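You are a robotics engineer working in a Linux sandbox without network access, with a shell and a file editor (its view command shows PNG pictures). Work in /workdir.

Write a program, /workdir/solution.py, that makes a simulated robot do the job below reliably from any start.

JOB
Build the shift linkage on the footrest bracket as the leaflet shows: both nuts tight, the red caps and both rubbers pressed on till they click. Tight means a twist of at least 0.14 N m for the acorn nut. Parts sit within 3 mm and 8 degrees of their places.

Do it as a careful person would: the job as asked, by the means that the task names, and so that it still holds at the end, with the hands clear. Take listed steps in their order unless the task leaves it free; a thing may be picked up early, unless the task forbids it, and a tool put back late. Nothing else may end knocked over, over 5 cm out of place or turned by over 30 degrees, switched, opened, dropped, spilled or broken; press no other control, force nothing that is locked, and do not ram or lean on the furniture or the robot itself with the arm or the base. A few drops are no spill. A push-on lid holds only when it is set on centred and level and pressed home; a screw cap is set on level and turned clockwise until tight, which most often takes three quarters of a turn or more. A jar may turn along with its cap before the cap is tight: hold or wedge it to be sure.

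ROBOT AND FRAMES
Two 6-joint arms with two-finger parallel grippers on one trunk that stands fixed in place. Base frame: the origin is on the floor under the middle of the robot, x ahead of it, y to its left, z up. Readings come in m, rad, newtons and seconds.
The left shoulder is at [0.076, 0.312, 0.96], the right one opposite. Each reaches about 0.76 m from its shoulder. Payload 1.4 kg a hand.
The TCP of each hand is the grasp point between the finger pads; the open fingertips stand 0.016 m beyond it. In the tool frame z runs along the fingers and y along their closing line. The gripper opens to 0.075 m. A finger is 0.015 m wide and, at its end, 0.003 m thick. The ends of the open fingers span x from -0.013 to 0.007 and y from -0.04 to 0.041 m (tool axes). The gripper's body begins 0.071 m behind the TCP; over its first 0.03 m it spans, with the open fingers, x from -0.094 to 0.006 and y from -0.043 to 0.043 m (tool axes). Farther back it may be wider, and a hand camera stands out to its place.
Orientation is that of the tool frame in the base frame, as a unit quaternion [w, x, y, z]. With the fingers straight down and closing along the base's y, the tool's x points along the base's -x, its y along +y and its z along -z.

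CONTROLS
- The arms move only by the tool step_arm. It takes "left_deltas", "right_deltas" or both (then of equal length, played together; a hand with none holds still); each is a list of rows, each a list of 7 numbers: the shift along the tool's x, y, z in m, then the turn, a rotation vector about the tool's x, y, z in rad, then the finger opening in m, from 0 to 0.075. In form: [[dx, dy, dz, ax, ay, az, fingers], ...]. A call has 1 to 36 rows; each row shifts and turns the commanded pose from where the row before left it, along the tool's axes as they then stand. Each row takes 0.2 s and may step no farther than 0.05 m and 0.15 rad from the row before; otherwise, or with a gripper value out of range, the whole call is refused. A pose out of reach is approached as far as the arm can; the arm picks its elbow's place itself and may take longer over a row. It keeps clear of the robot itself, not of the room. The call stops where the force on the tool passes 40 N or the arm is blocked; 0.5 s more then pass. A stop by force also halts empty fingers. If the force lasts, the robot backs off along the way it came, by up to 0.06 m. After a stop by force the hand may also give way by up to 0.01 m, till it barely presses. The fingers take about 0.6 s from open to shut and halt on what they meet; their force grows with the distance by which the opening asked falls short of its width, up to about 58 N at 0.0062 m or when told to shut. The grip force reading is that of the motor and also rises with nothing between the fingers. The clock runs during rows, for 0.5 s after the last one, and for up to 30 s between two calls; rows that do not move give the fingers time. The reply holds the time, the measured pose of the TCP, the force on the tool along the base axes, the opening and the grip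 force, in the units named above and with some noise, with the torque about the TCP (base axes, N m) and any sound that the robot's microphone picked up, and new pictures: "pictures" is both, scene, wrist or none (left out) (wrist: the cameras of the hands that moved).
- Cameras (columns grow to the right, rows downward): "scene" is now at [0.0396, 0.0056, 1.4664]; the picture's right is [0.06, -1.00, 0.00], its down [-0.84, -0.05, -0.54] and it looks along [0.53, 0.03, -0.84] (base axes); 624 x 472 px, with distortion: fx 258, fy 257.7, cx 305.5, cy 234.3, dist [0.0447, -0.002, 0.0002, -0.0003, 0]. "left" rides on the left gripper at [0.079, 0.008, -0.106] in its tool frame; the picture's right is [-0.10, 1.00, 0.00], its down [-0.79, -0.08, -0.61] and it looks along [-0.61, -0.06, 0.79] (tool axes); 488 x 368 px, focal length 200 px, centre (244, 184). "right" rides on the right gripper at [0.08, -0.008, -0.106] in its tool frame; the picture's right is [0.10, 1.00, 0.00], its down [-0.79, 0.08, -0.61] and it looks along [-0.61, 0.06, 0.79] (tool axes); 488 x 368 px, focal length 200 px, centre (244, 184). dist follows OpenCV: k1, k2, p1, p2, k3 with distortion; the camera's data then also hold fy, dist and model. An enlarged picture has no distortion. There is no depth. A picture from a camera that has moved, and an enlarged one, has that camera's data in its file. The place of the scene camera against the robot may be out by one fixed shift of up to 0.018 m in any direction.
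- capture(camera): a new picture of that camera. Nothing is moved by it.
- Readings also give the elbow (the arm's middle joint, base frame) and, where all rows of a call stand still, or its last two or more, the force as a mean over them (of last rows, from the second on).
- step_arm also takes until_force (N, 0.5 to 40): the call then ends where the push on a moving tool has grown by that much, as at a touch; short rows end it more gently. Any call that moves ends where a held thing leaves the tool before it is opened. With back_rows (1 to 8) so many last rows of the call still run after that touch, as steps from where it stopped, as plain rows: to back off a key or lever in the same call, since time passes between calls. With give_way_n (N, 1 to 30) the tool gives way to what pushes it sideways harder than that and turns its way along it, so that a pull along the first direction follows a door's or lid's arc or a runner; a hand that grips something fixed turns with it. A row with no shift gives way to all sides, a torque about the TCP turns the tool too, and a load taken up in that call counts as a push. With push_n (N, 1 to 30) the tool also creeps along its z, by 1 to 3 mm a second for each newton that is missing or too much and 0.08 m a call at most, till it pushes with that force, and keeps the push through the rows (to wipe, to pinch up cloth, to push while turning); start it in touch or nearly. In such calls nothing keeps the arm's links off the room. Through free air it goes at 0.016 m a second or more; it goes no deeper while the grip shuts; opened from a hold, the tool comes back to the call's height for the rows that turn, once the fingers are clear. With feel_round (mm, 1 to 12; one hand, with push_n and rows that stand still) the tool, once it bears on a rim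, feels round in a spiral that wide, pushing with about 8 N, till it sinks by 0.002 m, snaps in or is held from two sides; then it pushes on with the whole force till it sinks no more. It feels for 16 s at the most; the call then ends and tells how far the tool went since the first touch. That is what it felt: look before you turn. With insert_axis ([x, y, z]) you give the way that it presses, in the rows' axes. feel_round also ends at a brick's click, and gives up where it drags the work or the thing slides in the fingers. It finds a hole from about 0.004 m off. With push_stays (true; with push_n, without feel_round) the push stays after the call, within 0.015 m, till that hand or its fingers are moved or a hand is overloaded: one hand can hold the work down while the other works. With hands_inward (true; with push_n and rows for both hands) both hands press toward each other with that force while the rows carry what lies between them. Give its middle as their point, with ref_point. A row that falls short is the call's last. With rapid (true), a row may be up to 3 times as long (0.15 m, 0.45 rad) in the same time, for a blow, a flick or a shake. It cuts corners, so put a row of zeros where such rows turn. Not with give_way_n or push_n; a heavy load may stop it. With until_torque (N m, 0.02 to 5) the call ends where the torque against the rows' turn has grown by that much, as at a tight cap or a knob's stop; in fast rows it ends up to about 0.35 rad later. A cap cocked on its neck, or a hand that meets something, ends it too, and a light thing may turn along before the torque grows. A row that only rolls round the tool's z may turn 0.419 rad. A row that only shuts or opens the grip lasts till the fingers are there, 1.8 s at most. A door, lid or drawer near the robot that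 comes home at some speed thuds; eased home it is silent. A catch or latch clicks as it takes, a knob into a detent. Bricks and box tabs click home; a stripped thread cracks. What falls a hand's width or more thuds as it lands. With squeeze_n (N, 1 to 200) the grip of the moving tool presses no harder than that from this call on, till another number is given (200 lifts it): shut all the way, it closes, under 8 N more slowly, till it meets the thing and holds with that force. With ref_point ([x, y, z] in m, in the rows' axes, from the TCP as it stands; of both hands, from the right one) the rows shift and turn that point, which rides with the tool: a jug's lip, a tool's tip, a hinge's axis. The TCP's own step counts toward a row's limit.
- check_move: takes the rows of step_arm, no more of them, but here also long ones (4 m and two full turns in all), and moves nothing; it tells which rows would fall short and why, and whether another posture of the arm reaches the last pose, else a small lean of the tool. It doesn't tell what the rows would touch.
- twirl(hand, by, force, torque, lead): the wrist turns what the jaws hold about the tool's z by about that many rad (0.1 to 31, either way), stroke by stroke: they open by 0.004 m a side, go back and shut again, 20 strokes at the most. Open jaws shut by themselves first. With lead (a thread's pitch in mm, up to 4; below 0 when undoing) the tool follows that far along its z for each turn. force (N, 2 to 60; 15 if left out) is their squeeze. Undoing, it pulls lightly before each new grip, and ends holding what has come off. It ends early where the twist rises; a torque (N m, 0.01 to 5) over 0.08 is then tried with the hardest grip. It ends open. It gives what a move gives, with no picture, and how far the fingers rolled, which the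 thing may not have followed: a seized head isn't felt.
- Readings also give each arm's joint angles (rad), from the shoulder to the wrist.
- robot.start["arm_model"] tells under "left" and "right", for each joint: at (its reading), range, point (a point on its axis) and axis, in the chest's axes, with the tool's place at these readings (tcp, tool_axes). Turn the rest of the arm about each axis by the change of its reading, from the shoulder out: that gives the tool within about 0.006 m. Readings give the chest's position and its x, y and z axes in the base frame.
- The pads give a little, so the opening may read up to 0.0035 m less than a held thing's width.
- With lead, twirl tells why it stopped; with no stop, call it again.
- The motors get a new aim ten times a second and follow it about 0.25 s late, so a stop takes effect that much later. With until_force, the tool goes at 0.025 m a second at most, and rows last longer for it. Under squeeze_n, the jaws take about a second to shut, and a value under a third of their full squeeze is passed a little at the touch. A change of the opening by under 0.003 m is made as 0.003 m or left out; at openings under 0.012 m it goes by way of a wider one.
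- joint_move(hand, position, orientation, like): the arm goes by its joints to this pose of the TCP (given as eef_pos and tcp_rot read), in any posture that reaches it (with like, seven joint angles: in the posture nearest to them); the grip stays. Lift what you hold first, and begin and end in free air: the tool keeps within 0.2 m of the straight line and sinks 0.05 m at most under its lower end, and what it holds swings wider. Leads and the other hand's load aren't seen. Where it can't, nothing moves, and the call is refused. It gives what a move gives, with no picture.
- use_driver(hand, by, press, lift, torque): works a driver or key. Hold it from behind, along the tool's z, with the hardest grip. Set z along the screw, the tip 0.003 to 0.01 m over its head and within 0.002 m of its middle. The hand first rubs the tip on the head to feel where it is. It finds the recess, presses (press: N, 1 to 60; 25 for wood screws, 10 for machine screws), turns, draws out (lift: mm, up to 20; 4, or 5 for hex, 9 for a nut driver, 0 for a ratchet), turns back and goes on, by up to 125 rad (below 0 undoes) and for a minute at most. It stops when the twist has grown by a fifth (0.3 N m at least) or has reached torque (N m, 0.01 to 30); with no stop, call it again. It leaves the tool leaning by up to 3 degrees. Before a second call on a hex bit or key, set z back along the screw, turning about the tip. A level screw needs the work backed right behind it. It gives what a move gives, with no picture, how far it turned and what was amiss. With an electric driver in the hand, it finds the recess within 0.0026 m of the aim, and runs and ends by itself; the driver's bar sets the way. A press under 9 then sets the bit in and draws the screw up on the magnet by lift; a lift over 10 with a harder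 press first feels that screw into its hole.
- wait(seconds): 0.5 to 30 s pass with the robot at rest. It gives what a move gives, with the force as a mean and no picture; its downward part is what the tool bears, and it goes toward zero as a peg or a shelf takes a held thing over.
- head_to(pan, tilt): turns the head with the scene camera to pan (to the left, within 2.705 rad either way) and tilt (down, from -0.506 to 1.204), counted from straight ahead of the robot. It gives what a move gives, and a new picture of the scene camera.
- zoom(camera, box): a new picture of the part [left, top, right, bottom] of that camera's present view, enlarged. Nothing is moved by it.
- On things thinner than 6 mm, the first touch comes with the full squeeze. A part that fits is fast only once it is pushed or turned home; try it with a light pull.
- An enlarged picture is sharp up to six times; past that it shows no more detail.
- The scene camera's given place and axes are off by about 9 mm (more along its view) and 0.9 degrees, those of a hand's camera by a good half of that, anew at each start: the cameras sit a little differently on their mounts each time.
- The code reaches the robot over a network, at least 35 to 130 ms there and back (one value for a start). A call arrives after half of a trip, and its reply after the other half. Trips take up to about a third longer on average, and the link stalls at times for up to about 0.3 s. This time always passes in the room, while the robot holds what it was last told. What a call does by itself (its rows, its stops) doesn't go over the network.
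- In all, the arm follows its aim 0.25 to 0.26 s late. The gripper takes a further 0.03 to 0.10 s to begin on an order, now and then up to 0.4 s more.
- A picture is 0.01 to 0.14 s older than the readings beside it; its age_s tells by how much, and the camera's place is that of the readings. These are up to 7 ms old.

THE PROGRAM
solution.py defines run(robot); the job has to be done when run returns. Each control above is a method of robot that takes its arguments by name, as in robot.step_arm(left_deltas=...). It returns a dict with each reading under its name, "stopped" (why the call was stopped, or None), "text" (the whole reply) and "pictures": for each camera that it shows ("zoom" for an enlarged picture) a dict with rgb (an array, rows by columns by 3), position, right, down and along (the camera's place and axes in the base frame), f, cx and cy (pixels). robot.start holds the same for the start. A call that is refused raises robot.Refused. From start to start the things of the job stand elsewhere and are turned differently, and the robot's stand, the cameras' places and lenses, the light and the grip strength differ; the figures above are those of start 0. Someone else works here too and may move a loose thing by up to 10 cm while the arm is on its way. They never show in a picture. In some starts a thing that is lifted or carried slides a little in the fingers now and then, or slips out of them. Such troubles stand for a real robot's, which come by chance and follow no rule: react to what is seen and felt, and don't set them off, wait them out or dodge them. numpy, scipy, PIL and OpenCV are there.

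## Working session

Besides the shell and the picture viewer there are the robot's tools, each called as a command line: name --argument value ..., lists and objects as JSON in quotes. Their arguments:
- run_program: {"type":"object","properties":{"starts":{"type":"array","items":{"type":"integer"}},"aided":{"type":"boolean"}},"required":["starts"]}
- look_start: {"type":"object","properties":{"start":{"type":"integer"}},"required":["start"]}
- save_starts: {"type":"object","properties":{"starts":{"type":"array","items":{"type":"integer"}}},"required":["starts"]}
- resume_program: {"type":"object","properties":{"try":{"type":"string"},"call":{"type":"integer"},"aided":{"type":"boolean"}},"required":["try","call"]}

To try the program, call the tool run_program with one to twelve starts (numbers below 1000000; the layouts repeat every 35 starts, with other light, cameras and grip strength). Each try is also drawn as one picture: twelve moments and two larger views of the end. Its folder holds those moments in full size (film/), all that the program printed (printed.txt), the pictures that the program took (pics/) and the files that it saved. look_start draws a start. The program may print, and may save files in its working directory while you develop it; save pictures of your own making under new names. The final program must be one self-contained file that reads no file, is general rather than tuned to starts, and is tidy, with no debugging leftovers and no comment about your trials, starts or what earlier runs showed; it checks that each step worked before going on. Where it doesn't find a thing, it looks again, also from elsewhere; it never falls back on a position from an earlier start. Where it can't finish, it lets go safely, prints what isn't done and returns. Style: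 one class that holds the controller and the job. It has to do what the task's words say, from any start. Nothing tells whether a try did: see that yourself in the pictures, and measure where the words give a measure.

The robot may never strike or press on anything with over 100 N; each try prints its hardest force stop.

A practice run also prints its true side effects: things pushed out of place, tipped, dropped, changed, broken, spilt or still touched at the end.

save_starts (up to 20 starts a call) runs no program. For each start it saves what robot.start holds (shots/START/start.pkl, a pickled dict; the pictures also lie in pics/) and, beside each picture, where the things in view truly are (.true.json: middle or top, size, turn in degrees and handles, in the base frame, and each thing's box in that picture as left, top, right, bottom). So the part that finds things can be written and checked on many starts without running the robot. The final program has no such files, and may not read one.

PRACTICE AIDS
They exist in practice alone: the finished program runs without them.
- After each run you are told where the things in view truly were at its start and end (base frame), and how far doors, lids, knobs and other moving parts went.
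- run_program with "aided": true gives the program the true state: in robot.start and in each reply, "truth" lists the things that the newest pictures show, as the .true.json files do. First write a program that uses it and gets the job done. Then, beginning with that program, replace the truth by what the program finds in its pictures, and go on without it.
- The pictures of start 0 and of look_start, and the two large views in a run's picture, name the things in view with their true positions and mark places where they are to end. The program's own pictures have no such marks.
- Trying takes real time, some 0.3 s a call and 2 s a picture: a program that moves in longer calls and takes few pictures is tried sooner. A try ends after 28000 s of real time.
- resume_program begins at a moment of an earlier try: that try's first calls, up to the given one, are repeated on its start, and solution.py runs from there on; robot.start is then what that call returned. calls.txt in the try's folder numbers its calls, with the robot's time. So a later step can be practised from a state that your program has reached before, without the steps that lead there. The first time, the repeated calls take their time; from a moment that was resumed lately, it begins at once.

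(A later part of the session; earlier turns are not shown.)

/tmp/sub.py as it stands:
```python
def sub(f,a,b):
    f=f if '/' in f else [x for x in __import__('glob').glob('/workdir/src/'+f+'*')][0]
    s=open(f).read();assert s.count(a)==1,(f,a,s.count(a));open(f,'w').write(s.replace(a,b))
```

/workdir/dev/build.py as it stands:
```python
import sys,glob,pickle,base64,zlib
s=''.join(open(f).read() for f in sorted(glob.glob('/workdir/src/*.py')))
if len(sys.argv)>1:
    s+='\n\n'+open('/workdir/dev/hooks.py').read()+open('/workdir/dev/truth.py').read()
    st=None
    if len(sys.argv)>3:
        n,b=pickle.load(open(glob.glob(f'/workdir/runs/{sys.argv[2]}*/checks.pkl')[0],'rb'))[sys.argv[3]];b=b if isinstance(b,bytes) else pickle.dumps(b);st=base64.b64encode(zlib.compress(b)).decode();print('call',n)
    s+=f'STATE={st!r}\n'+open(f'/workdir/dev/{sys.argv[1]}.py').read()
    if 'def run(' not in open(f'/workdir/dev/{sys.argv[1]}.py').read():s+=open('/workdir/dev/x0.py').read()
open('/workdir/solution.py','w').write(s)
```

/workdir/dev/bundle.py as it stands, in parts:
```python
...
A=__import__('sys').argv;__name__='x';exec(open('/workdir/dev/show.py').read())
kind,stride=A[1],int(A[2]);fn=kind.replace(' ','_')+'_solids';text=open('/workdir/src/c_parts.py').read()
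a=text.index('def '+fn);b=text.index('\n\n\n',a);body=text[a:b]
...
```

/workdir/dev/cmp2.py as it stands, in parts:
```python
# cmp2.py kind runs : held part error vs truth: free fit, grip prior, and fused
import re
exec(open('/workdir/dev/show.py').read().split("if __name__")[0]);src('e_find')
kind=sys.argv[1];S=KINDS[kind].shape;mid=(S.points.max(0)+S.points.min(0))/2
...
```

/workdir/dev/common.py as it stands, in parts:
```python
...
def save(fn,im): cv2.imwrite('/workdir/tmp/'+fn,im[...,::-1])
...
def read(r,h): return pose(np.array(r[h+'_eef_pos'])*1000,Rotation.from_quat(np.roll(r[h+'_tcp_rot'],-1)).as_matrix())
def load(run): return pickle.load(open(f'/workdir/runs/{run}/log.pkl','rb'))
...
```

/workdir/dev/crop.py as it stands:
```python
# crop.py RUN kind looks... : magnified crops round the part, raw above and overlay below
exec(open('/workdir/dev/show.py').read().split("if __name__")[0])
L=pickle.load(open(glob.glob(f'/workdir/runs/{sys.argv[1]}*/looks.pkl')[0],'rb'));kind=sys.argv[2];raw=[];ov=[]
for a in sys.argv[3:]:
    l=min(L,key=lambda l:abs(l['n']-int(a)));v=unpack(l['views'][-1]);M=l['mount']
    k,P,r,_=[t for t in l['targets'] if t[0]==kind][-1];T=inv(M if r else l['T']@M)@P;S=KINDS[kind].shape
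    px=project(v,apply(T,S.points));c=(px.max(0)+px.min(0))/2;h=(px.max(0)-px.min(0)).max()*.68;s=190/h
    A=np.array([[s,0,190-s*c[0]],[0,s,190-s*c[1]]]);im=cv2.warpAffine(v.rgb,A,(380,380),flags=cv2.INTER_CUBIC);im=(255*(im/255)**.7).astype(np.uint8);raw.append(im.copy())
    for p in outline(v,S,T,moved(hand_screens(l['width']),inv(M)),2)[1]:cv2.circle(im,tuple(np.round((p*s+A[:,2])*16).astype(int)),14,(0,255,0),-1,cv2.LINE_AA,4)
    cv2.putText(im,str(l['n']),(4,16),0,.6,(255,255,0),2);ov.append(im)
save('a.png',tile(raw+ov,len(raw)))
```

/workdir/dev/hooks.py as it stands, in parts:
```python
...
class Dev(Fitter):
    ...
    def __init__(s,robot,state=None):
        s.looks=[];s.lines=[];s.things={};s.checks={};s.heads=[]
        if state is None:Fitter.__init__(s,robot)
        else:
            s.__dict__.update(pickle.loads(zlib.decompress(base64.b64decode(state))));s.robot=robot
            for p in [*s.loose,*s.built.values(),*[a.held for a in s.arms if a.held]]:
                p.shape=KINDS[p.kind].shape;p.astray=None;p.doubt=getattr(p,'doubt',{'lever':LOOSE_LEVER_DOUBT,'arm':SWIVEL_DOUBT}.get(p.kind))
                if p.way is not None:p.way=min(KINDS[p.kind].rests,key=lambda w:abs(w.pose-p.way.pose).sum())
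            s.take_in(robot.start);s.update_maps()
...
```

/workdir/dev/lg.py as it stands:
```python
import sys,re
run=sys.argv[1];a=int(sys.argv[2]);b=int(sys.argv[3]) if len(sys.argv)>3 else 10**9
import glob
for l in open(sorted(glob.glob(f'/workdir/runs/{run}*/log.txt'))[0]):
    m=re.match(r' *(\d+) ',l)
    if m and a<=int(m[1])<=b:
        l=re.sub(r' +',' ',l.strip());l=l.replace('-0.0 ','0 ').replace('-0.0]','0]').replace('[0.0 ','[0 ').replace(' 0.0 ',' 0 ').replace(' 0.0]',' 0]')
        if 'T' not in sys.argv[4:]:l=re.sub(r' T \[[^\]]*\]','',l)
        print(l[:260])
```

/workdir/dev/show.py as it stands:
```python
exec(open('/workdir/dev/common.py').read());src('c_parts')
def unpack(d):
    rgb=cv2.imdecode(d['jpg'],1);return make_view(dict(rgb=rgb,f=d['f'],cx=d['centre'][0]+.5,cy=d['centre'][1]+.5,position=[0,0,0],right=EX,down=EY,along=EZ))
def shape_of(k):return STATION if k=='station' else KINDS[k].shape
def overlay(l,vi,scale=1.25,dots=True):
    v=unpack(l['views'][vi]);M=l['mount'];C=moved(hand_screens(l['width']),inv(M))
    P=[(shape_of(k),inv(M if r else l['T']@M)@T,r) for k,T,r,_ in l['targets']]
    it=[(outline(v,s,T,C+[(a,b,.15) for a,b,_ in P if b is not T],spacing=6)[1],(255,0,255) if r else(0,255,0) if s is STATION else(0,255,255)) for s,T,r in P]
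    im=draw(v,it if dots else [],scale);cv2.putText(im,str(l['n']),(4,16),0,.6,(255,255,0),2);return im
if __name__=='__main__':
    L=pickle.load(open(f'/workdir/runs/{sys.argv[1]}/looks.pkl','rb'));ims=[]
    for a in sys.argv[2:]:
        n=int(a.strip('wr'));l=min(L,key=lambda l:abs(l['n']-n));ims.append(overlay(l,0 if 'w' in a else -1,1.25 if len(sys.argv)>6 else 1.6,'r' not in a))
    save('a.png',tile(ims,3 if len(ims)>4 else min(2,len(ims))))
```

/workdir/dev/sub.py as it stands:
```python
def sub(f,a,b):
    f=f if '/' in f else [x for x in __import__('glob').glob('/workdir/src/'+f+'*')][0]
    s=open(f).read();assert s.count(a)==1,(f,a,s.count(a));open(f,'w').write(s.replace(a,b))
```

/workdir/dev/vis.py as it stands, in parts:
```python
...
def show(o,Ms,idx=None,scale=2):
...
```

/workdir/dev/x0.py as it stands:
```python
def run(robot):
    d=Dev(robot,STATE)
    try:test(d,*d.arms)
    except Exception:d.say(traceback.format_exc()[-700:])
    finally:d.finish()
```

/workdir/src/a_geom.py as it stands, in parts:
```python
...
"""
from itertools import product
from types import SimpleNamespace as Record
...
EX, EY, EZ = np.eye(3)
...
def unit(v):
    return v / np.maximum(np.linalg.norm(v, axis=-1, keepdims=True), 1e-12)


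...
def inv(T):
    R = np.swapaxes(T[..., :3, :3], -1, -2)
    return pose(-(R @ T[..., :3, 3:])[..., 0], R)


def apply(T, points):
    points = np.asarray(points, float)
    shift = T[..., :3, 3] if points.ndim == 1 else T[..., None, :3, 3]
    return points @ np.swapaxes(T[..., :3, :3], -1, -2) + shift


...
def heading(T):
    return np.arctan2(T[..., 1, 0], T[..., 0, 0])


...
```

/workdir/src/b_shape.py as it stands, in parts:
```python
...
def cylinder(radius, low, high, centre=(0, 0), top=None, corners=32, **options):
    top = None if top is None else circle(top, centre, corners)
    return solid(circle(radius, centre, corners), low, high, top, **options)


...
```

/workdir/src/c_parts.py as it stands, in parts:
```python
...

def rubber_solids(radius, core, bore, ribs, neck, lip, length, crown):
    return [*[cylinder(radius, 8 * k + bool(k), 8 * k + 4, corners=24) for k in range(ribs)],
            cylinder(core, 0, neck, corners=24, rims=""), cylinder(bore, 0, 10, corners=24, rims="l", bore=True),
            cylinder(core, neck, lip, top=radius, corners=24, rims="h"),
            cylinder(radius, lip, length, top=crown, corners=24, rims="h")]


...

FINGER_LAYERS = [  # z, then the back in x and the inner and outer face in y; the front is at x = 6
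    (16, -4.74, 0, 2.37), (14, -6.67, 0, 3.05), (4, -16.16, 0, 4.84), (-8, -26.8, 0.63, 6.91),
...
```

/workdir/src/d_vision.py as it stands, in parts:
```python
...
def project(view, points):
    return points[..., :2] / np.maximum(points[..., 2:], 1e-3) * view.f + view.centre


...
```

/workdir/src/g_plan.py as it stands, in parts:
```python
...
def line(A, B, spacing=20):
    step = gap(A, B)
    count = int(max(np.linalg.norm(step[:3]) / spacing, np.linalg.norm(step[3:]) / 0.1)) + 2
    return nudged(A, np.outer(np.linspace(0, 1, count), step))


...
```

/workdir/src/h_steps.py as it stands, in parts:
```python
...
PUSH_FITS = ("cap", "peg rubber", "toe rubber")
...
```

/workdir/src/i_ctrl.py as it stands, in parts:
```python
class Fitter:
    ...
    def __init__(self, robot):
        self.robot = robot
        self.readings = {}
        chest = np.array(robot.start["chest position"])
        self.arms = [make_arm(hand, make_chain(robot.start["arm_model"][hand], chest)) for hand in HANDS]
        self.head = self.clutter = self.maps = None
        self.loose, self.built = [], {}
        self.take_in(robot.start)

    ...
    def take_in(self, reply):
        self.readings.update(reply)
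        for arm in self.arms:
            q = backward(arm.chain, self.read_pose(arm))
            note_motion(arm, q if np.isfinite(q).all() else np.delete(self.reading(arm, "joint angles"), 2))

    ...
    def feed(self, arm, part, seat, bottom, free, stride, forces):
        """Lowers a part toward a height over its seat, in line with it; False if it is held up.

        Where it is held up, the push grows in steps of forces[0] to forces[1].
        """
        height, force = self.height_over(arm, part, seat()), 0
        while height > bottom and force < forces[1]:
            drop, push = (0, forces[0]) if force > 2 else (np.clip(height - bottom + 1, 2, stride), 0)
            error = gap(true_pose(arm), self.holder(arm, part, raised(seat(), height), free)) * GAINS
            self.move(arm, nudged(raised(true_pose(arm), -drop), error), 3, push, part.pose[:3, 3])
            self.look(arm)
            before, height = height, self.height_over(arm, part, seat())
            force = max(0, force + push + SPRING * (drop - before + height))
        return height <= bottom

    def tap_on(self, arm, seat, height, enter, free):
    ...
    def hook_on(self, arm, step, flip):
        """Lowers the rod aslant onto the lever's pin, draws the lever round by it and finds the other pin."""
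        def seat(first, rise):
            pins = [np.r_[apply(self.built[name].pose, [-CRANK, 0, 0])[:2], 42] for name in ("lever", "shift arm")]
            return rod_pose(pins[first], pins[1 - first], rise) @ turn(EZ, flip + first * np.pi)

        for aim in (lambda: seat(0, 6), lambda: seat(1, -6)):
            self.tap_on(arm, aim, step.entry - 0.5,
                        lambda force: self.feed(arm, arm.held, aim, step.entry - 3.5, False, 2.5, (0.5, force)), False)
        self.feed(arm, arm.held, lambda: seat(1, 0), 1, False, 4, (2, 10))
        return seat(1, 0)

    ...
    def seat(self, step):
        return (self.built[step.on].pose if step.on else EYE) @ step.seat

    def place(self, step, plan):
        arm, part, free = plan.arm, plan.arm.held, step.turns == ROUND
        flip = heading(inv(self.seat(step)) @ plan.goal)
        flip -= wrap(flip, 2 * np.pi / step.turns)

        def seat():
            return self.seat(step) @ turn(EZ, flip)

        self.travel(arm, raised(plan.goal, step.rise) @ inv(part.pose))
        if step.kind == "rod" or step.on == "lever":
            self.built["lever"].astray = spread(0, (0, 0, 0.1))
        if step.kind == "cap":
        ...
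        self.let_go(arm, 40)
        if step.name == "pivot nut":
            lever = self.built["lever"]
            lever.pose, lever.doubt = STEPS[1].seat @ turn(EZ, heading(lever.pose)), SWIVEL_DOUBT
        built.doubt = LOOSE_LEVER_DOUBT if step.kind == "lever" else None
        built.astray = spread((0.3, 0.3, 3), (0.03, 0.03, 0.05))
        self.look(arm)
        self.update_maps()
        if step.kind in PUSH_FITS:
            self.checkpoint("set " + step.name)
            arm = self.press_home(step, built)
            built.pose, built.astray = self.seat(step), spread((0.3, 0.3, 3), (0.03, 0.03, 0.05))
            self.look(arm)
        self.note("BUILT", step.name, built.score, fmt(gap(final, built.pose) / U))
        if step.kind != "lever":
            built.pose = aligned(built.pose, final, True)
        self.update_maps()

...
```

```bash
cd /workdir; python3 dev/lg.py 039 880 1100 | grep -vE "step l [0-9]+ cmd.* w [0-9./]+$" | sed -E 's/look sc [^ ]+ d \[[^]]*\]//; s/built( [0-9.]+)+//; s/slid \[[^]]*\]//' | cut -c1-220; python3 dev/lg.py 039 1060 1099 | grep step | cut -c1-160
```

```text
881   lv 1.3 held 0.71  at [-46.4 -28.5 85.0] tilt [-0.3 0.2] yaw 0 TRUE [-47.0 -28.0 89.0] t0 y-1.0
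885   lv 1.3 held 0.67  at [-50.4 -29.9 62.9] tilt [-0.1 2.4] yaw -0.1 TRUE [-51.0 -29.0 67.0] t2 y-1.0
888   lv 1.3 held 0.65  at [-50.4 -30.0 62.8] tilt [-0.1 2.4] yaw -0.1 TRUE [-51.0 -29.0 67.0] t2 y-1.0
891   lv 1.4 held 0.68  at [-49.2 -31.9 64.9] tilt [-0.2 2.5] yaw 0 TRUE [-50.0 -31.0 68.0] t2 y-1.0
894   lv 1.4 held 0.66  at [-49.5 -32.2 64.2] tilt [-0.2 2.5] yaw 0 TRUE [-50.0 -31.0 67.0] t2 y-1.0
897   lv 1.3 held 0.67  at [-49.4 -32.4 61.5] tilt [-0.2 2.5] yaw 0 TRUE [-50.0 -32.0 65.0] t2 y-1.0
900   lv 1.4 held 0.67  at [-50.3 -31.6 60.1] tilt [0.1 2.3] yaw -0.1 TRUE [-51.0 -31.0 63.0] t2 y-1.0
903   lv 1.5 held 0.65  at [-50.4 -31.4 57.3] tilt [0 2.4] yaw -0.2 TRUE [-51.0 -31.0 60.0] t2 y-1.0
911   lv 1.3 held 0.67  at [-50.3 -30.5 58.8] tilt [0.2 2.6] yaw 0 TRUE [-51.0 -30.0 62.0] t2 y-1.0
914   lv 1.3 held 0.65  at [-50.1 -30.5 58.6] tilt [0.2 2.6] yaw 0 TRUE [-50.0 -30.0 62.0] t2 y-1.0
917   lv 1.4 held 0.64  at [-49.9 -30.4 56.7] tilt [-0.1 2.9] yaw -0.1 TRUE [-50.0 -30.0 60.0] t2 y-1.0
920   lv 1.3 held 0.64  at [-49.9 -30.4 55.9] tilt [-0.2 3.0] yaw -0.1 TRUE [-50.0 -30.0 59.0] t3 y-1.0
923   lv 1.1 held 0.63  at [-49.9 -30.5 55.3] tilt [-0.1 3.0] yaw 0 TRUE [-50.0 -30.0 58.0] t3 y-1.0
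926   lv 1.1 held 0.63  at [-49.8 -30.5 55.2] tilt [-0.1 3.0] yaw 0 TRUE [-50.0 -30.0 58.0] t3 y-1.0
929   lv 1.1 held 0.63  at [-49.8 -30.5 54.9] tilt [-0.2 3.1] yaw 0 TRUE [-50.0 -30.0 58.0] t3 y-1.0
932   lv 1.0 held 0.62  at [-49.6 -30.2 54.5] tilt [-0.2 3.0] yaw 0.2 TRUE [-50.0 -30.0 57.0] t3 y0.0
935   lv 0.9 held 0.60  at [-49.5 -30.2 54.5] tilt [0 2.9] yaw 0.2 TRUE [-50.0 -29.0 57.0] t2 y0.0
939   lv 0.8 held 0.62  at [-49.9 -30.2 53.2] tilt [-0.1 2.5] yaw -0.1 TRUE [-50.0 -29.0 57.0] t2 y0.0
942   lv 0.8 held 0.66  at [-50.0 -30.0 58.7] tilt [-0.1 2.5] yaw -0.1 TRUE [-50.0 -29.0 62.0] t2 y0.0
945   lv 0.9 held 0.66  at [-50.0 -30.0 59.0] tilt [0 2.4] yaw -0.2 TRUE [-50.0 -29.0 63.0] t2 y0.0
948   lv 0.8 held 0.65  at [-50.0 -30.0 59.0] tilt [0 2.4] yaw -0.2 TRUE [-50.0 -29.0 63.0] t2 y-1.0
951   lv 0.8 held 0.66  at [-50.2 -29.8 58.6] tilt [0 2.5] yaw -0.2 TRUE [-50.0 -29.0 62.0] t2 y-1.0
954   lv 0.9 held 0.66  at [-50.2 -30.0 57.7] tilt [0.1 2.7] yaw -0.1 TRUE [-50.0 -29.0 61.0] t2 y0.0
957   lv 0.9 held 0.65  at [-50.2 -30.0 57.6] tilt [0.1 2.6] yaw -0.1 TRUE [-50.0 -29.0 61.0] t2 y0.0
960   lv 0.9 held 0.64  at [-50.2 -29.9 57.0] tilt [0 2.8] yaw -0.1 TRUE [-50.0 -29.0 60.0] t2 y0.0
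963   lv 0.7 held 0.63  at [-50.3 -30.1 55.8] tilt [0.3 2.7] yaw 0 TRUE [-50.0 -29.0 59.0] t2 y0.0
966   lv 0.7 held 0.64  at [-50.3 -30.1 55.7] tilt [0.2 2.7] yaw -0.1 TRUE [-50.0 -29.0 59.0] t2 y0.0
969   lv 0.7 held 0.63  at [-50.2 -30.2 54.1] tilt [0.3 2.7] yaw 0.1 TRUE [-50.0 -29.0 58.0] t2 y0.0
972   lv 0.7 held 0.63  at [-50.1 -30.1 53.9] tilt [0.2 2.7] yaw 0.1 TRUE [-50.0 -29.0 57.0] t2 y0.0
975   lv 0.6 held 0.62  at [-50.2 -30.1 51.2] tilt [0.2 2.9] yaw 0.1 TRUE [-50.0 -29.0 55.0] t2 y0.0
978   lv 0.5 held 0.56  at [-50.1 -30.0 45.1] tilt [0.4 2.2] yaw 0.2 TRUE [-50.0 -29.0 49.0] t2 y0.0
981   lv 0.5 held 0.60  at [-50.1 -29.8 44.0] tilt [0.3 1.4] yaw 0 TRUE [-50.0 -29.0 47.0] t1 y0.0
984   lv 0.3 held 0.61  at [-50.1 -29.6 42.3] tilt [0 0.3] yaw 0 TRUE [-50.0 -29.0 46.0] t0 y0.0
989   lv 0.4
989 BUILT rod 0.6938933 [-0.3 -0.1 1.5 -0.7 0 -0.2]
989 done rod
989 CHECKPOINT rod
989 STEP lever's cap
998 PICK cap left cost 0 direct from [125.0 170.0 0] z [0 0 -10.0] x [-2.6 -9.7 0] place z [0 0 -10.0] x [-10.0 -0.1 0] open 29.9
1001   lv 0.4 cap 0.98 at [125.8 170.2 0] -0.0
1004   lv 0.4 cap 0.98 at [125.8 170.5 0] 0.0
1007   lv 0.4 cap 0.93 at [125.8 170.7 0] 0.0
1010   lv 0.4 cap 0.81 at [125.5 170.8 0.1] 0.0
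1016   lv 0.4 cap 0.90 at [125.7 170.7 0.2] 0.0
1024   lv 0.4 cap 0.93 at [125.5 170.5 0.4] 0.0
1025 step l 3 cmd [0 0 0] at [126.1 170.5 21.6] F [-0.4 -0.7 0.6] w 14.2/16 {'squeeze_n': 12}
1027   lv 0.4 cap 0.90 at [126.3 171.2 0.4] 0.0
1030   lv 0.4 held 0.93  at [124.6 171.2 19.9] tilt [0.5 -0.4] yaw -0.2 TRUE [124.0 170.0 28.0] t1 y0.0
1033   lv 1.0 held 0.92  at [-49.9 40.5 84.7] tilt [-1.0 0.4] yaw -74.4 TRUE [-51.0 41.0 93.0] t1 y-74.0
1038   lv 1.2 held 0.83  at [-49.3 39.9 60.6] tilt [-0.1 0.1] yaw -74.4 TRUE [-50.0 41.0 69.0] t0 y-74.0
1041   lv 0.4 held 0.79  at [-49.8 39.3 58.8] tilt [-0.1 0.1] yaw -74.4 TRUE [-51.0 40.0 67.0] t0 y-74.0
1044   lv 0.4 held 0.83  at [-49.9 39.5 56.7] tilt [0 0] yaw -74.4 TRUE [-51.0 40.0 65.0] t0 y-74.0
1047   lv -0.2 held 0.84  at [-49.8 39.4 56.5] tilt [0 0] yaw -74.4 TRUE [-51.0 40.0 65.0] t0 y-74.0
1050   lv 0 held 0.92  at [-48.7 39.8 52.1] tilt [-0.5 0] yaw -74.4 TRUE [-50.0 40.0 61.0] t0 y-74.0
1053   lv 0.1 held 0.87  at [-48.7 39.8 50.3] tilt [-0.3 -0.1] yaw -74.4 TRUE [-50.0 40.0 59.0] t0 y-74.0
1058   lv 0.4
1058 CHECKPOINT set lever's cap
1061   lv 0.5
1068   lv 0.8
1071   lv 0.8
1074   lv 0.2
1077   lv 0.2
1080   lv 0.2
1083   lv 0.2
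1084 step l 1 cmd [-2.7 0.2 -8.1] at [-50.4 39.4 82.0] F [-0.1 -1.4 20.5] w 0.9/0 heard: snap
1086   lv 0.1
1089   lv 0.1
1092   lv 0.1
1095   lv 0.9
1099   lv -0.6
1099 BUILT lever's cap 0.72233486 [-0.7 -0.9 1.5 -1.7 -1.6 75.3]
1099 done lever's cap
1099 CHECKPOINT lever's cap
1099 STEP shift arm's cap
1062 step l 2 cmd [-0.7 -0.1 -18.9] at [-48.5 38.2 91.1] F [0.2 0.3 0.6] w 0.9/0
1063 step l 1 cmd [-0.9 0.6 -5.2] at [-49.8 38.5 84.4] F [0.3 0.2 0.3] w 0.9/0
1064 step l 1 cmd [-0.1 0.4 1.0] at [-50.1 39.0 84.4] F [0 0.3 0.1] w 0.9/0
1065 step l 1 cmd [0.1 0.1 1.0] at [-50.3 39.1 84.4] F [-0.2 1.1 0] w 0.9/0
1066 step l 1 cmd [0.3 0.1 1.0] at [-50.6 39.2 84.5] F [-1.5 1.3 -0.4] w 0.9/0
1069 step l 2 cmd [0.3 -0.2 -5.0] at [-49.3 39.1 84.1] F [-1.6 0.8 2.3] w 0.9/1
1072 step l 1 cmd [-3.0 -0.4 -8.2] at [-50.4 38.6 83.2] F [-2.3 0 4.4] w 0.9/0
1075 step l 1 cmd [-2.7 -0.2 -8.2] at [-50.3 38.8 82.9] F [0.1 -0.4 8.7] w 0.9/0
1078 step l 1 cmd [-2.7 -0.1 -8.2] at [-50.4 39.1 82.7] F [-1.3 0.1 12.5] w 0.9/0
1081 step l 1 cmd [-2.8 0.1 -8.1] at [-50.1 39.5 82.6] F [-1.1 0.9 17.6] w 0.9/0
1084 step l 1 cmd [-2.7 0.2 -8.1] at [-50.4 39.4 82.0] F [-0.1 -1.4 20.5] w 0.9/0 heard: snap
1087 step l 1 cmd [-2.7 0.2 -8.0] at [-50.6 39.1 81.6] F [-0.6 0.3 23.1] w 0.9/0
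1090 step l 1 cmd [-2.7 0.4 -8.0] at [-51.1 40.1 80.6] F [-1.6 -0.4 27.9] w 0.9/0
1093 step l 1 cmd [-2.7 0.4 -7.9] at [-51.4 40.8 79.6] F [-0.5 0.1 29.4] w 0.9/0
1096 step l 3 cmd [17.0 -0.9 62.6] at [-47.2 37.8 86.2] F [1.0 0.2 1.2] w 0.9/0
1097 step l 4 cmd [0.2 -0.7 30.0] at [-51.0 40.6 106.8] F [2.1 -1.0 -1.0] w 0.9/0
```

```bash
cd /workdir; python3 dev/lg.py 039 1204 1260 | cut -c1-220; python3 dev/show.py 039_start1 1216w 1219w 1216 1219 1216r 1219r
```

```text
1204 look sc 0.82/1260 d [-1.1 2.4 -3.2 -0.4 0 -0.1] built 0.50 0.55 0.58 0.52 0.49 0.04 0.33 0.86 0.91 lv -1.0
1204 BUILT shift arm's cap 0.90909094 [-0.1 -0.1 1.5 0.7 0 -164.7]
1204 done shift arm's cap
1204 CHECKPOINT shift arm's cap
1204 STEP peg rubber
1205 step l 33 cmd [-340.5 463.7 166.6] at [-181.6 421.2 261.6] F [0.3 0.4 -0.6] w 0.9/0
1213 PICK peg rubber right cost 1.15 direct from [21.7 -311.8 16.3] z [0 0 -10.0] x [-10.0 -0.9 0] place z [10.0 0 0] x [0 0 -10.0] open 48
1214 step r 24 cmd [187.9 363.2 -193.8] at [85.9 -306.0 71.7] F [-1.2 -0.4 0.6] w 48.4/0
1216 look sc 0.78/466 d [0.4 1.0 -1.0 0.2 -0.3 0] built 0.00 0.00 0.00 0.00 0.00 0.00 0.00 0.00 0.00 lv -1.0 peg rubber 0.31 at [21.3 -312.3 16.3] 8.6
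1217 step r 2 cmd [1.7 -0.5 -15.8] at [89.1 -304.4 55.8] F [1.5 0.4 -0.2] w 48.4/0
1219 look sc 0.77/413 d [1.0 -0.5 -1.0 0.1 -0.1 0] built 0.00 0.00 0.00 0.00 0.00 0.00 0.00 0.00 0.00 lv -1.0 peg rubber 0.30 at [21.3 -312.3 16.3] 8.6
1220 step r 2 cmd [0.2 -0.1 15.0] at [89.4 -305.9 62.9] F [-0.8 -0.5 -0.2] w 48.4/0
1220 the peg rubber is not where it was seen
1220 STEP peg rubber
1221 step r 25 cmd [-361.8 -194.3 195.3] at [-184.9 -575.8 259.7] F [0.3 -0.2 -0.5] w 48.4/0
1229 PICK peg rubber right cost 1.15 direct from [21.7 -311.8 16.3] z [0 0 -10.0] x [-10.0 -0.9 0] place z [10.0 0 0] x [0 0 -10.0] open 48
1230 step r 24 cmd [184.7 364.6 -192.8] at [84.3 -305.7 73.9] F [-2.2 -0.2 0.7] w 48.4/0
1232 look sc 0.77/477 d [1.2 0.4 -1.1 0.2 -0.5 -0.1] built 0.00 0.00 0.00 0.00 0.00 0.00 0.00 0.00 0.00 lv -1.0 peg rubber 0.30 at [21.7 -311.8 16.3] 5.0
1233 step r 2 cmd [4.0 -0.4 -17.8] at [90.2 -305.5 55.7] F [-1.6 -0.2 0.4] w 48.4/0
1235 look sc 0.77/422 d [-0.7 0.5 -0.1 0 0.2 0] built 0.00 0.00 0.00 0.00 0.00 0.00 0.00 0.00 0.00 lv -1.0 peg rubber 0.29 at [21.7 -311.8 16.3] 5.0
1236 step r 2 cmd [0 0 15.0] at [89.9 -305.0 64.6] F [2.6 0.3 0.1] w 48.4/0
1236 the peg rubber is not where it was seen
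1236 STEP peg rubber
1237 step r 24 cmd [-360.9 -197.3 196.1] at [-182.3 -577.6 260.1] F [0.6 -0.1 0.5] w 48.4/0
1245 PICK peg rubber right cost 1.15 direct from [21.7 -311.8 16.3] z [0 0 -10.0] x [-10.0 -0.9 0] place z [10.0 0 0] x [0 0 -10.0] open 48
1246 step r 24 cmd [182.9 364.5 -193.1] at [85.0 -307.0 74.3] F [-1.6 -1.7 -0.5] w 48.4/0
1248 look sc 0.75/479 d [-0.3 0.5 -0.5 0 -0.3 0] built 0.00 0.00 0.00 0.00 0.00 0.00 0.00 0.00 0.00 lv -1.0 peg rubber 0.32 at [21.1 -312.2 16.3] 9.9
1249 step r 2 cmd [4.2 0.3 -18.8] at [90.7 -305.0 55.3] F [3.4 1.1 -0.3] w 48.4/0
1251 look sc 0.75/412 d [0.2 -0.1 -1.3 0.1 0.1 -0.1] built 0.00 0.00 0.00 0.00 0.00 0.00 0.00 0.00 0.00 lv -1.0 peg rubber 0.30 at [21.4 -312.1 16.4] 6.8
1252 step r 2 cmd [-1.2 -0.5 -18.9] at [89.7 -305.0 36.9] F [2.1 0.3 0.9] w 48.4/0
1254 look sc 0.75/323 d [1.2 0.3 -0.2 0.2 -0.1 0.2] built 0.00 0.00 0.00 0.00 0.00 0.00 0.00 0.00 0.00 lv -1.0 peg rubber 0.30 at [25.8 -312.2 16.6] 6.6
1255 step r 1 cmd [1.6 -0.3 -0.9] at [89.9 -304.2 33.9] F [0.5 -1.0 -0.7] w 48.4/0
1256 step r 1 cmd [3.4 -0.7 1.0] at [95.6 -304.1 33.7] F [-3.7 -0.5 0.5] w 48.4/0
1257 step r 1 cmd [-1.4 -0.8 1.0] at [94.5 -305.3 33.4] F [3.1 0.9 0.2] w 48.4/0
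1259 look sc 0.68/271 d [-0.7 -0.1 0.5 0 0.2 0.2] built 0.00 0.00 0.00 0.00 0.00 0.00 0.00 0.00 0.00 lv -1.0 peg rubber 0.30 at [25.8 -312.2 16.6] 6.6
1260 step r 4 cmd [0.1 0 35.0] at [92.1 -306.5 64.7] F [2.7 -0.2 -0.4] w 48.4/0
1260 the peg rubber is not where it was seen
1260 CHECKPOINT end
```

View /workdir/tmp/a.png

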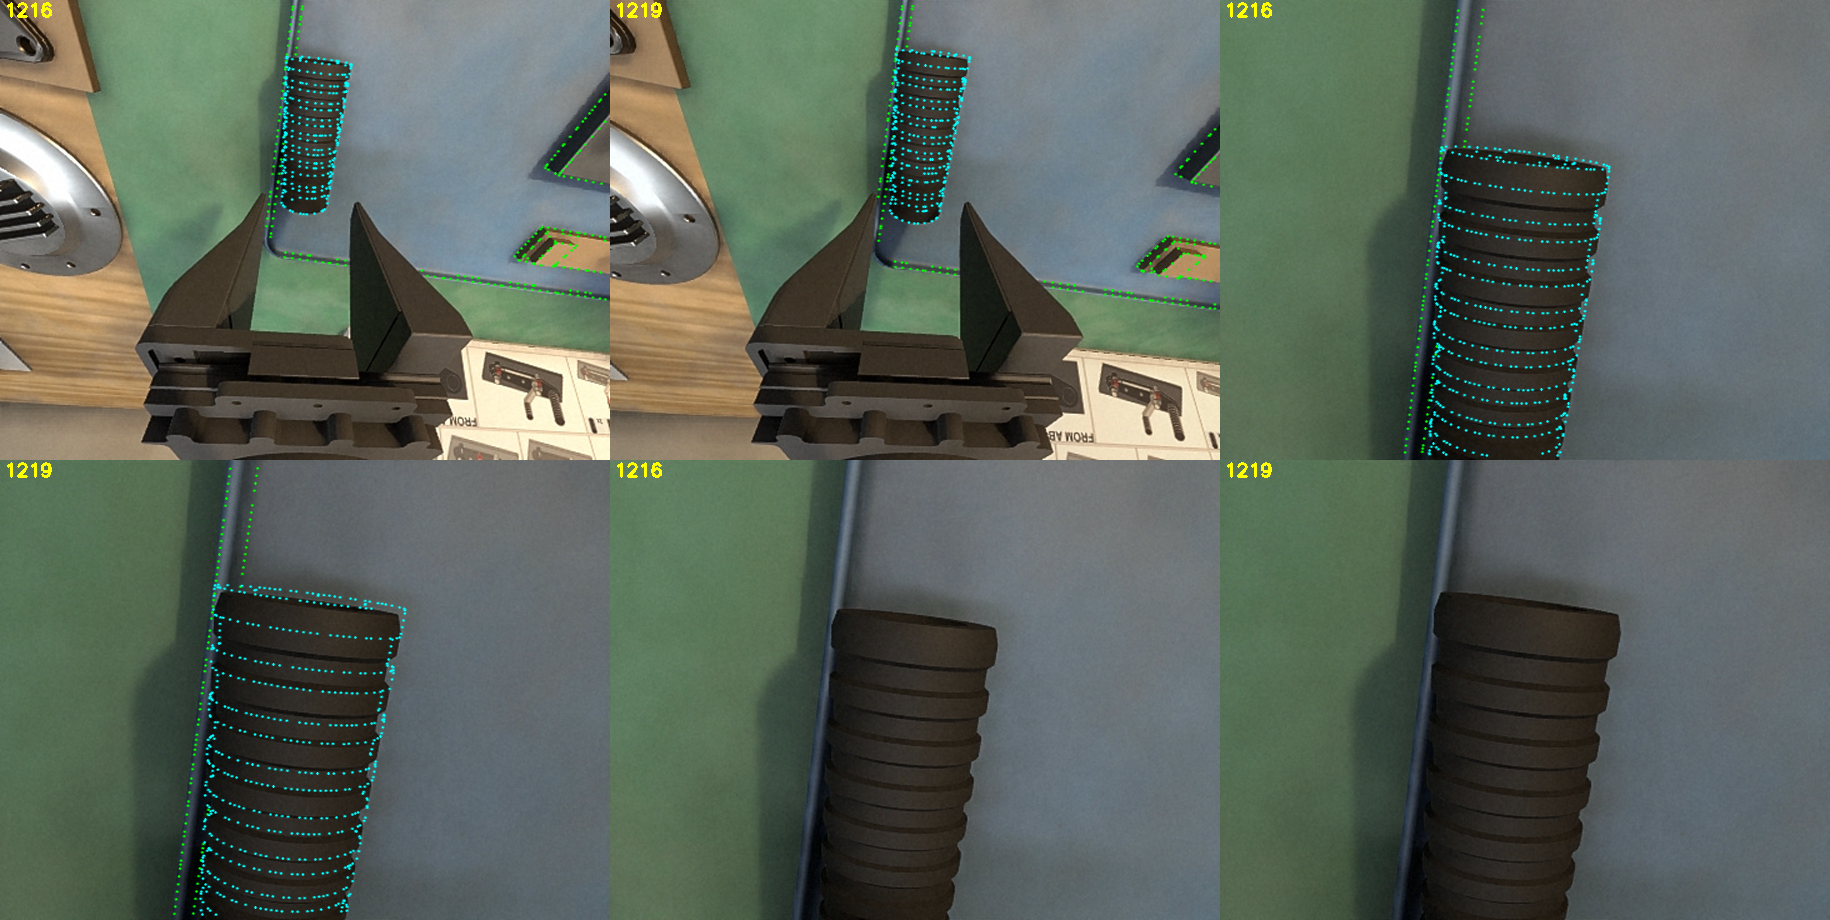

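```bash
cd /workdir; export OMP_NUM_THREADS=1; cat > tmp/t.py <<'E'
exec(open('/workdir/dev/show.py').read().split("if __name__")[0])
ims=[]
for run,ns,kind in(('037_start7',(185,188,191),'peg rubber'),('039_start1',(1216,),'peg rubber'),('037_start7',(169,179),'toe rubber')):
  L=pickle.load(open(f'/workdir/runs/{run}/looks.pkl','rb'))
  for n in ns:
    l=min(L,key=lambda l:abs(l['n']-n));v=unpack(l['views'][-1]);P=[t for t in l['targets'] if t[0]==kind][-1][1];T=inv(l['T']@l['mount'])@P
    eye=inv(T)[:3,3];side=unit(np.cross(EZ,eye));z,u=np.meshgrid(np.arange(-5,95,1/15),np.arange(-20,0,1/7.5))
    px=project(v,apply(T,z[...,None]*EZ+u[...,None]*side*(1 if n in(185,191,169) else -1))).astype(np.float32)
    im=cv2.remap(v.rgb,px,None,cv2.INTER_CUBIC);im=(255*(im/255)**.55).astype(np.uint8)
    for k in range(0,91,2):cv2.line(im,((k+5)*15,0),((k+5)*15,14 if k%10==0 else 6),(255,255,0))
    ims.append(im)
save('a.png',np.vstack(ims))
E
python3 tmp/t.py
```

```text
(no output)
```

View /workdir/tmp/a.png

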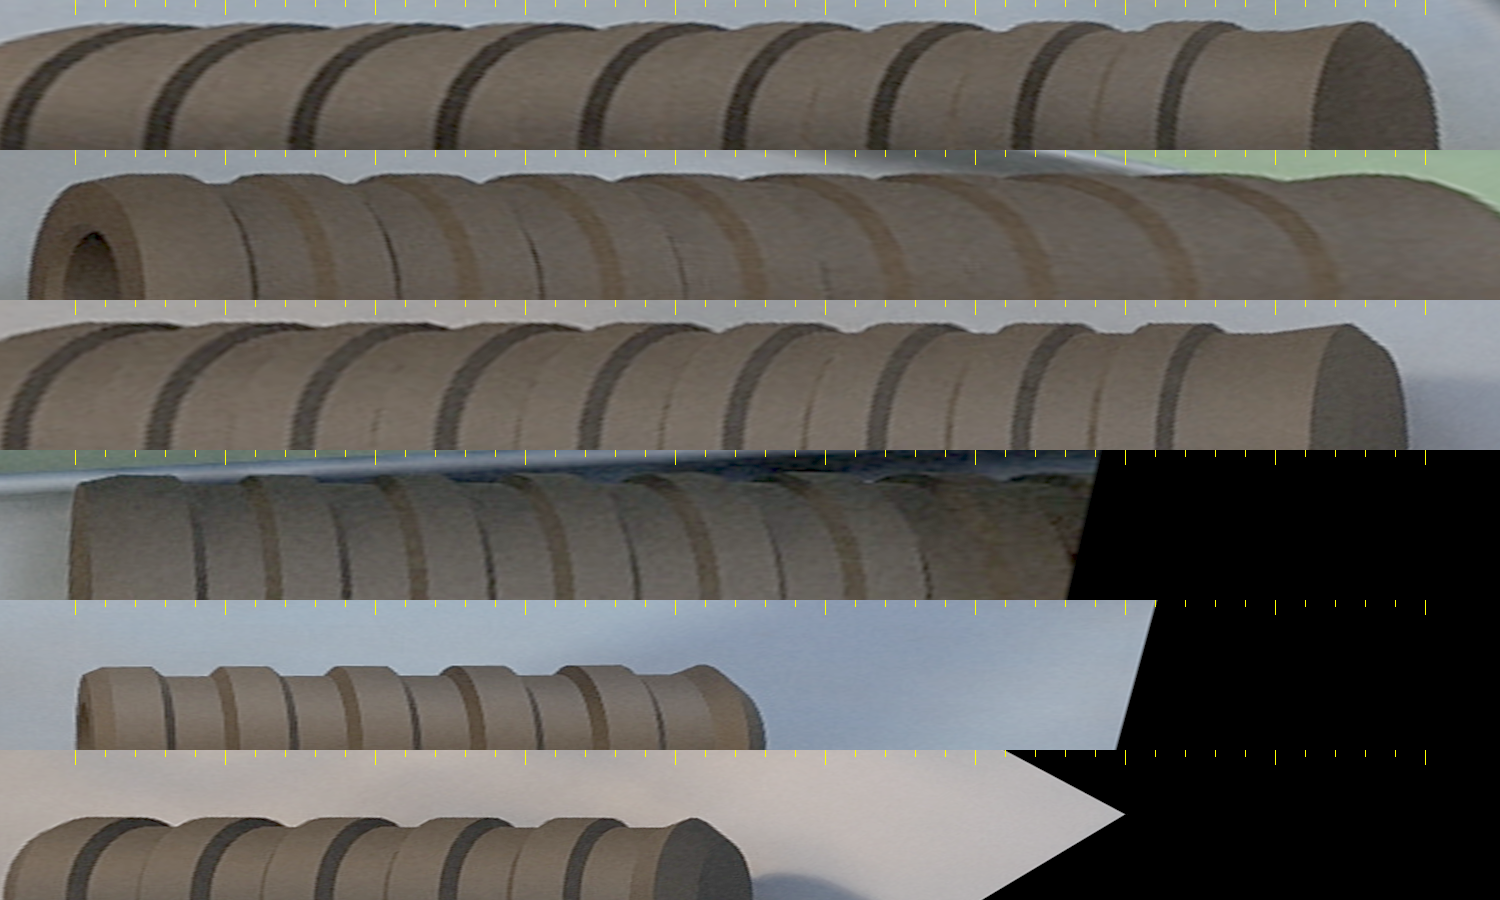

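```bash
cd /workdir; export OMP_NUM_THREADS=1; python3 - <<'E'
s=open('src/c_parts.py').read()
a=s.index('def rubber_solids');b=s.index('FINGER_LAYERS = ')
new='''def rubber_solids(radius, core, bore, chamfer, ribs, neck, lip, length, crown):
    return [*[cylinder(radius, low, high, corners=24) for low, high in ribs],
            cylinder(chamfer, 0, ribs[0][0], top=radius, corners=24, rims="l"),
            cylinder(core, 1, neck, corners=24, rims=""), cylinder(bore, 0, 10, corners=24, rims="l", bore=True),
            cylinder(core, neck, lip, top=radius, corners=24, rims="h"),
            cylinder(radius, lip, length, top=crown, corners=24, rims="h")]


def peg_rubber_solids():
    ribs = [(2.1, 6.5)] + [(2.9 + 8.75 * k, 6.5 + 8.75 * k) for k in range(1, 9)]
    return rubber_solids(16.9, 15.6, 9.9, 15.5, ribs, 78.2, 85.1, 87.0, 13.9)


def toe_rubber_solids():
    ribs = [(1.8, 5.1)] + [(2.3 + 7.7 * k, 5.1 + 7.7 * k) for k in range(1, 5)]
    return rubber_solids(11.0, 9.7, 6.3, 9.8, ribs, 39.5, 41.4, 43.0, 8.4)


'''
open('src/c_parts.py','w').write(s[:a]+new+s[b:])
E
W=1 R='(6,5,4,3,3,2,2,2)' python3 dev/bundle.py "peg rubber" 1 '037*' | tail -2 & R='(5,4,3,3,2,2,2)' python3 dev/bundle.py "toe rubber" 1 '037*' | tail -2; wait; python3 dev/crop.py 037 "peg rubber" 182 185 188 191
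```

```text
score 0.645
2.1>1.78 6.5>6.67 2.9>3.18 8.75>8.69 16.9>17.05 15.6>15.69 9.9>10.52 15.5>16.22 78.2>80.34 85.1>85.54 87.0>87.68 13.9>13.87
score 0.714
1.8>1.33 5.1>4.49 2.3>1.35 7.7>7.77 11.0>11.07 9.7>9.78 6.3>6.43 9.8>10.02 39.5>39.55 41.4>41.25 43.0>43.25 8.4>8.05
```

```bash
cd /workdir; export OMP_NUM_THREADS=1; python3 - <<'E'
exec(open('dev/sub.py').read())
s=open('src/c_parts.py').read()
a=s.index('def peg_rubber_solids');b=s.index('FINGER_LAYERS = ')
new='''def peg_rubber_solids():
    ribs = [(1.7, 6.5)] + [(3.05 + 8.66 * k, 6.5 + 8.66 * k) for k in range(1, 9)]
    return rubber_solids(16.95, 15.65, 10.4, 16.1, ribs, 80, 85.2, 87.3, 13.9)


def toe_rubber_solids():
    ribs = [(1.35 + 7.75 * k, 4.5 + 7.75 * k) for k in range(5)]
    return rubber_solids(11, 9.75, 6.4, 10, ribs, 39.4, 41.1, 43.1, 8.1)


'''
open('src/c_parts.py','w').write(s[:a]+new+s[b:])
sub('i_','''        self.readings.update(reply)
''','''        self.readings.update(reply)
        self.clicks += len(re.findall(r"heard:.*(?:snap|click)", reply["text"]))
''')
sub('i_','''        self.readings = {}
''','''        self.readings, self.clicks = {}, 0
''')
sub('a_','from itertools','import re\nfrom itertools')
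sub('i_','''        while height > bottom and force < forces[1]:
''','''        while height > bottom and force < forces[1] and not self.clicks:
''')
sub('i_','''        return height <= bottom
''','''        return height <= bottom or self.clicks > 0
''')
sub('i_','''        flip = heading(inv(self.seat(step)) @ plan.goal)
''','''        self.clicks = 0
        flip = heading(inv(self.seat(step)) @ plan.goal)
''')
sub('i_','''        if step.kind in PUSH_FITS:
            self.checkpoint''','''        if step.kind in PUSH_FITS and not self.clicks:
            self.checkpoint''')
sub('i_','2.5, (0.5, force)), False)','2.5, (1, force + 2)), False)')
sub('/workdir/dev/hooks.py',"s.robot=robot\n","s.robot=robot;s.clicks=0\n")
E
python3 dev/build.py r2 039 "shift arm's cap"
```

```text
call 1204
```

resume_program --try "039_start1" --call 1204 --aided true

```text
start 1: the program ran to its end; ended at 1609 s after 327 calls; force stops 0; side effects: none; picture: runs/040_start1/film.png
truly, at the start (base frame, m): pivot bushing middle [0.385, 0.429, 0.748], turned 31.0 degrees; shift lever middle [0.462, 0.321, 0.768], turned -105.0 degrees; thrust washer middle [0.34, 0.335, 0.759], turned -90.0 degrees; shift arm middle [0.438, -0.101, 0.76], turned 99.0 degrees; shift rod middle [0.535, 0.07, 0.764], turned -90.0 degrees; acorn nut middle [0.421, 0.25, 0.753], turned 61.0 degrees; acorn nut middle [0.354, -0.307, 0.749], turned 111.0 degrees; rod retaining cap middle [0.54, 0.25, 0.751], turned -90.0 degrees; rod retaining cap middle [0.446, -0.184, 0.751], turned 149.0 degrees; small toe rubber middle [0.61, -0.109, 0.75], turned -8.0 degrees; large foot peg rubber middle [0.48, -0.228, 0.76], turned 95.0 degrees; footrest bracket middle [0.415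, 0.08, 0.797], turned -90.0 degrees; blue job tray middle [0.44, 0.08, 0.746], turned -90.0 degrees; washer rest middle [0.34, 0.335, 0.751], turned -90.0 degrees; adjuster nut middle [0.386, -0.38, 0.752], turned -90.0 degrees; rod rest middle [0.535, 0.07, 0.752], turned -90.0 degrees
truly, at the end (base frame, m): shift lever middle [0.426, 0.11, 0.798], turned -90.0 degrees; thrust washer middle [0.41, 0.121, 0.787], turned 147.0 degrees; shift arm middle [0.392, -0.019, 0.786], turned -91.0 degrees; shift rod middle [0.366, 0.051, 0.79], turned -90.0 degrees; acorn nut middle [0.41, 0.121, 0.798], turned 24.0 degrees; acorn nut middle [0.41, -0.019, 0.798], turned 21.0 degrees; rod retaining cap middle [0.366, 0.121, 0.802], turned -165.0 degrees; rod retaining cap middle [0.365, -0.019, 0.801], turned 73.0 degrees; small toe rubber middle [0.486, 0.09, 0.806], turned 151.0 degrees; large foot peg rubber middle [0.435, 0.18, 0.814], turned 92.0 degrees; lock spring middle [0.387, -0.46, 0.756], turned -90.0 degrees; adjuster nut middle [0.386, -0.38, 0.752], turned -90.0 degrees; release parts board middle [0.423, -0.45, 0.75], turned -90.0 degrees; washer rest middle [0.34, 0.335, 0.751], turned -90.0 degrees; outer release ramp middle [0.443, -0.505, 0.752], turned -90.0 degrees; inner release ramp middle [0.447, -0.406, 0.752], turned 65.0 degrees
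1340 done peg rubber
1530 done toe rubber
```

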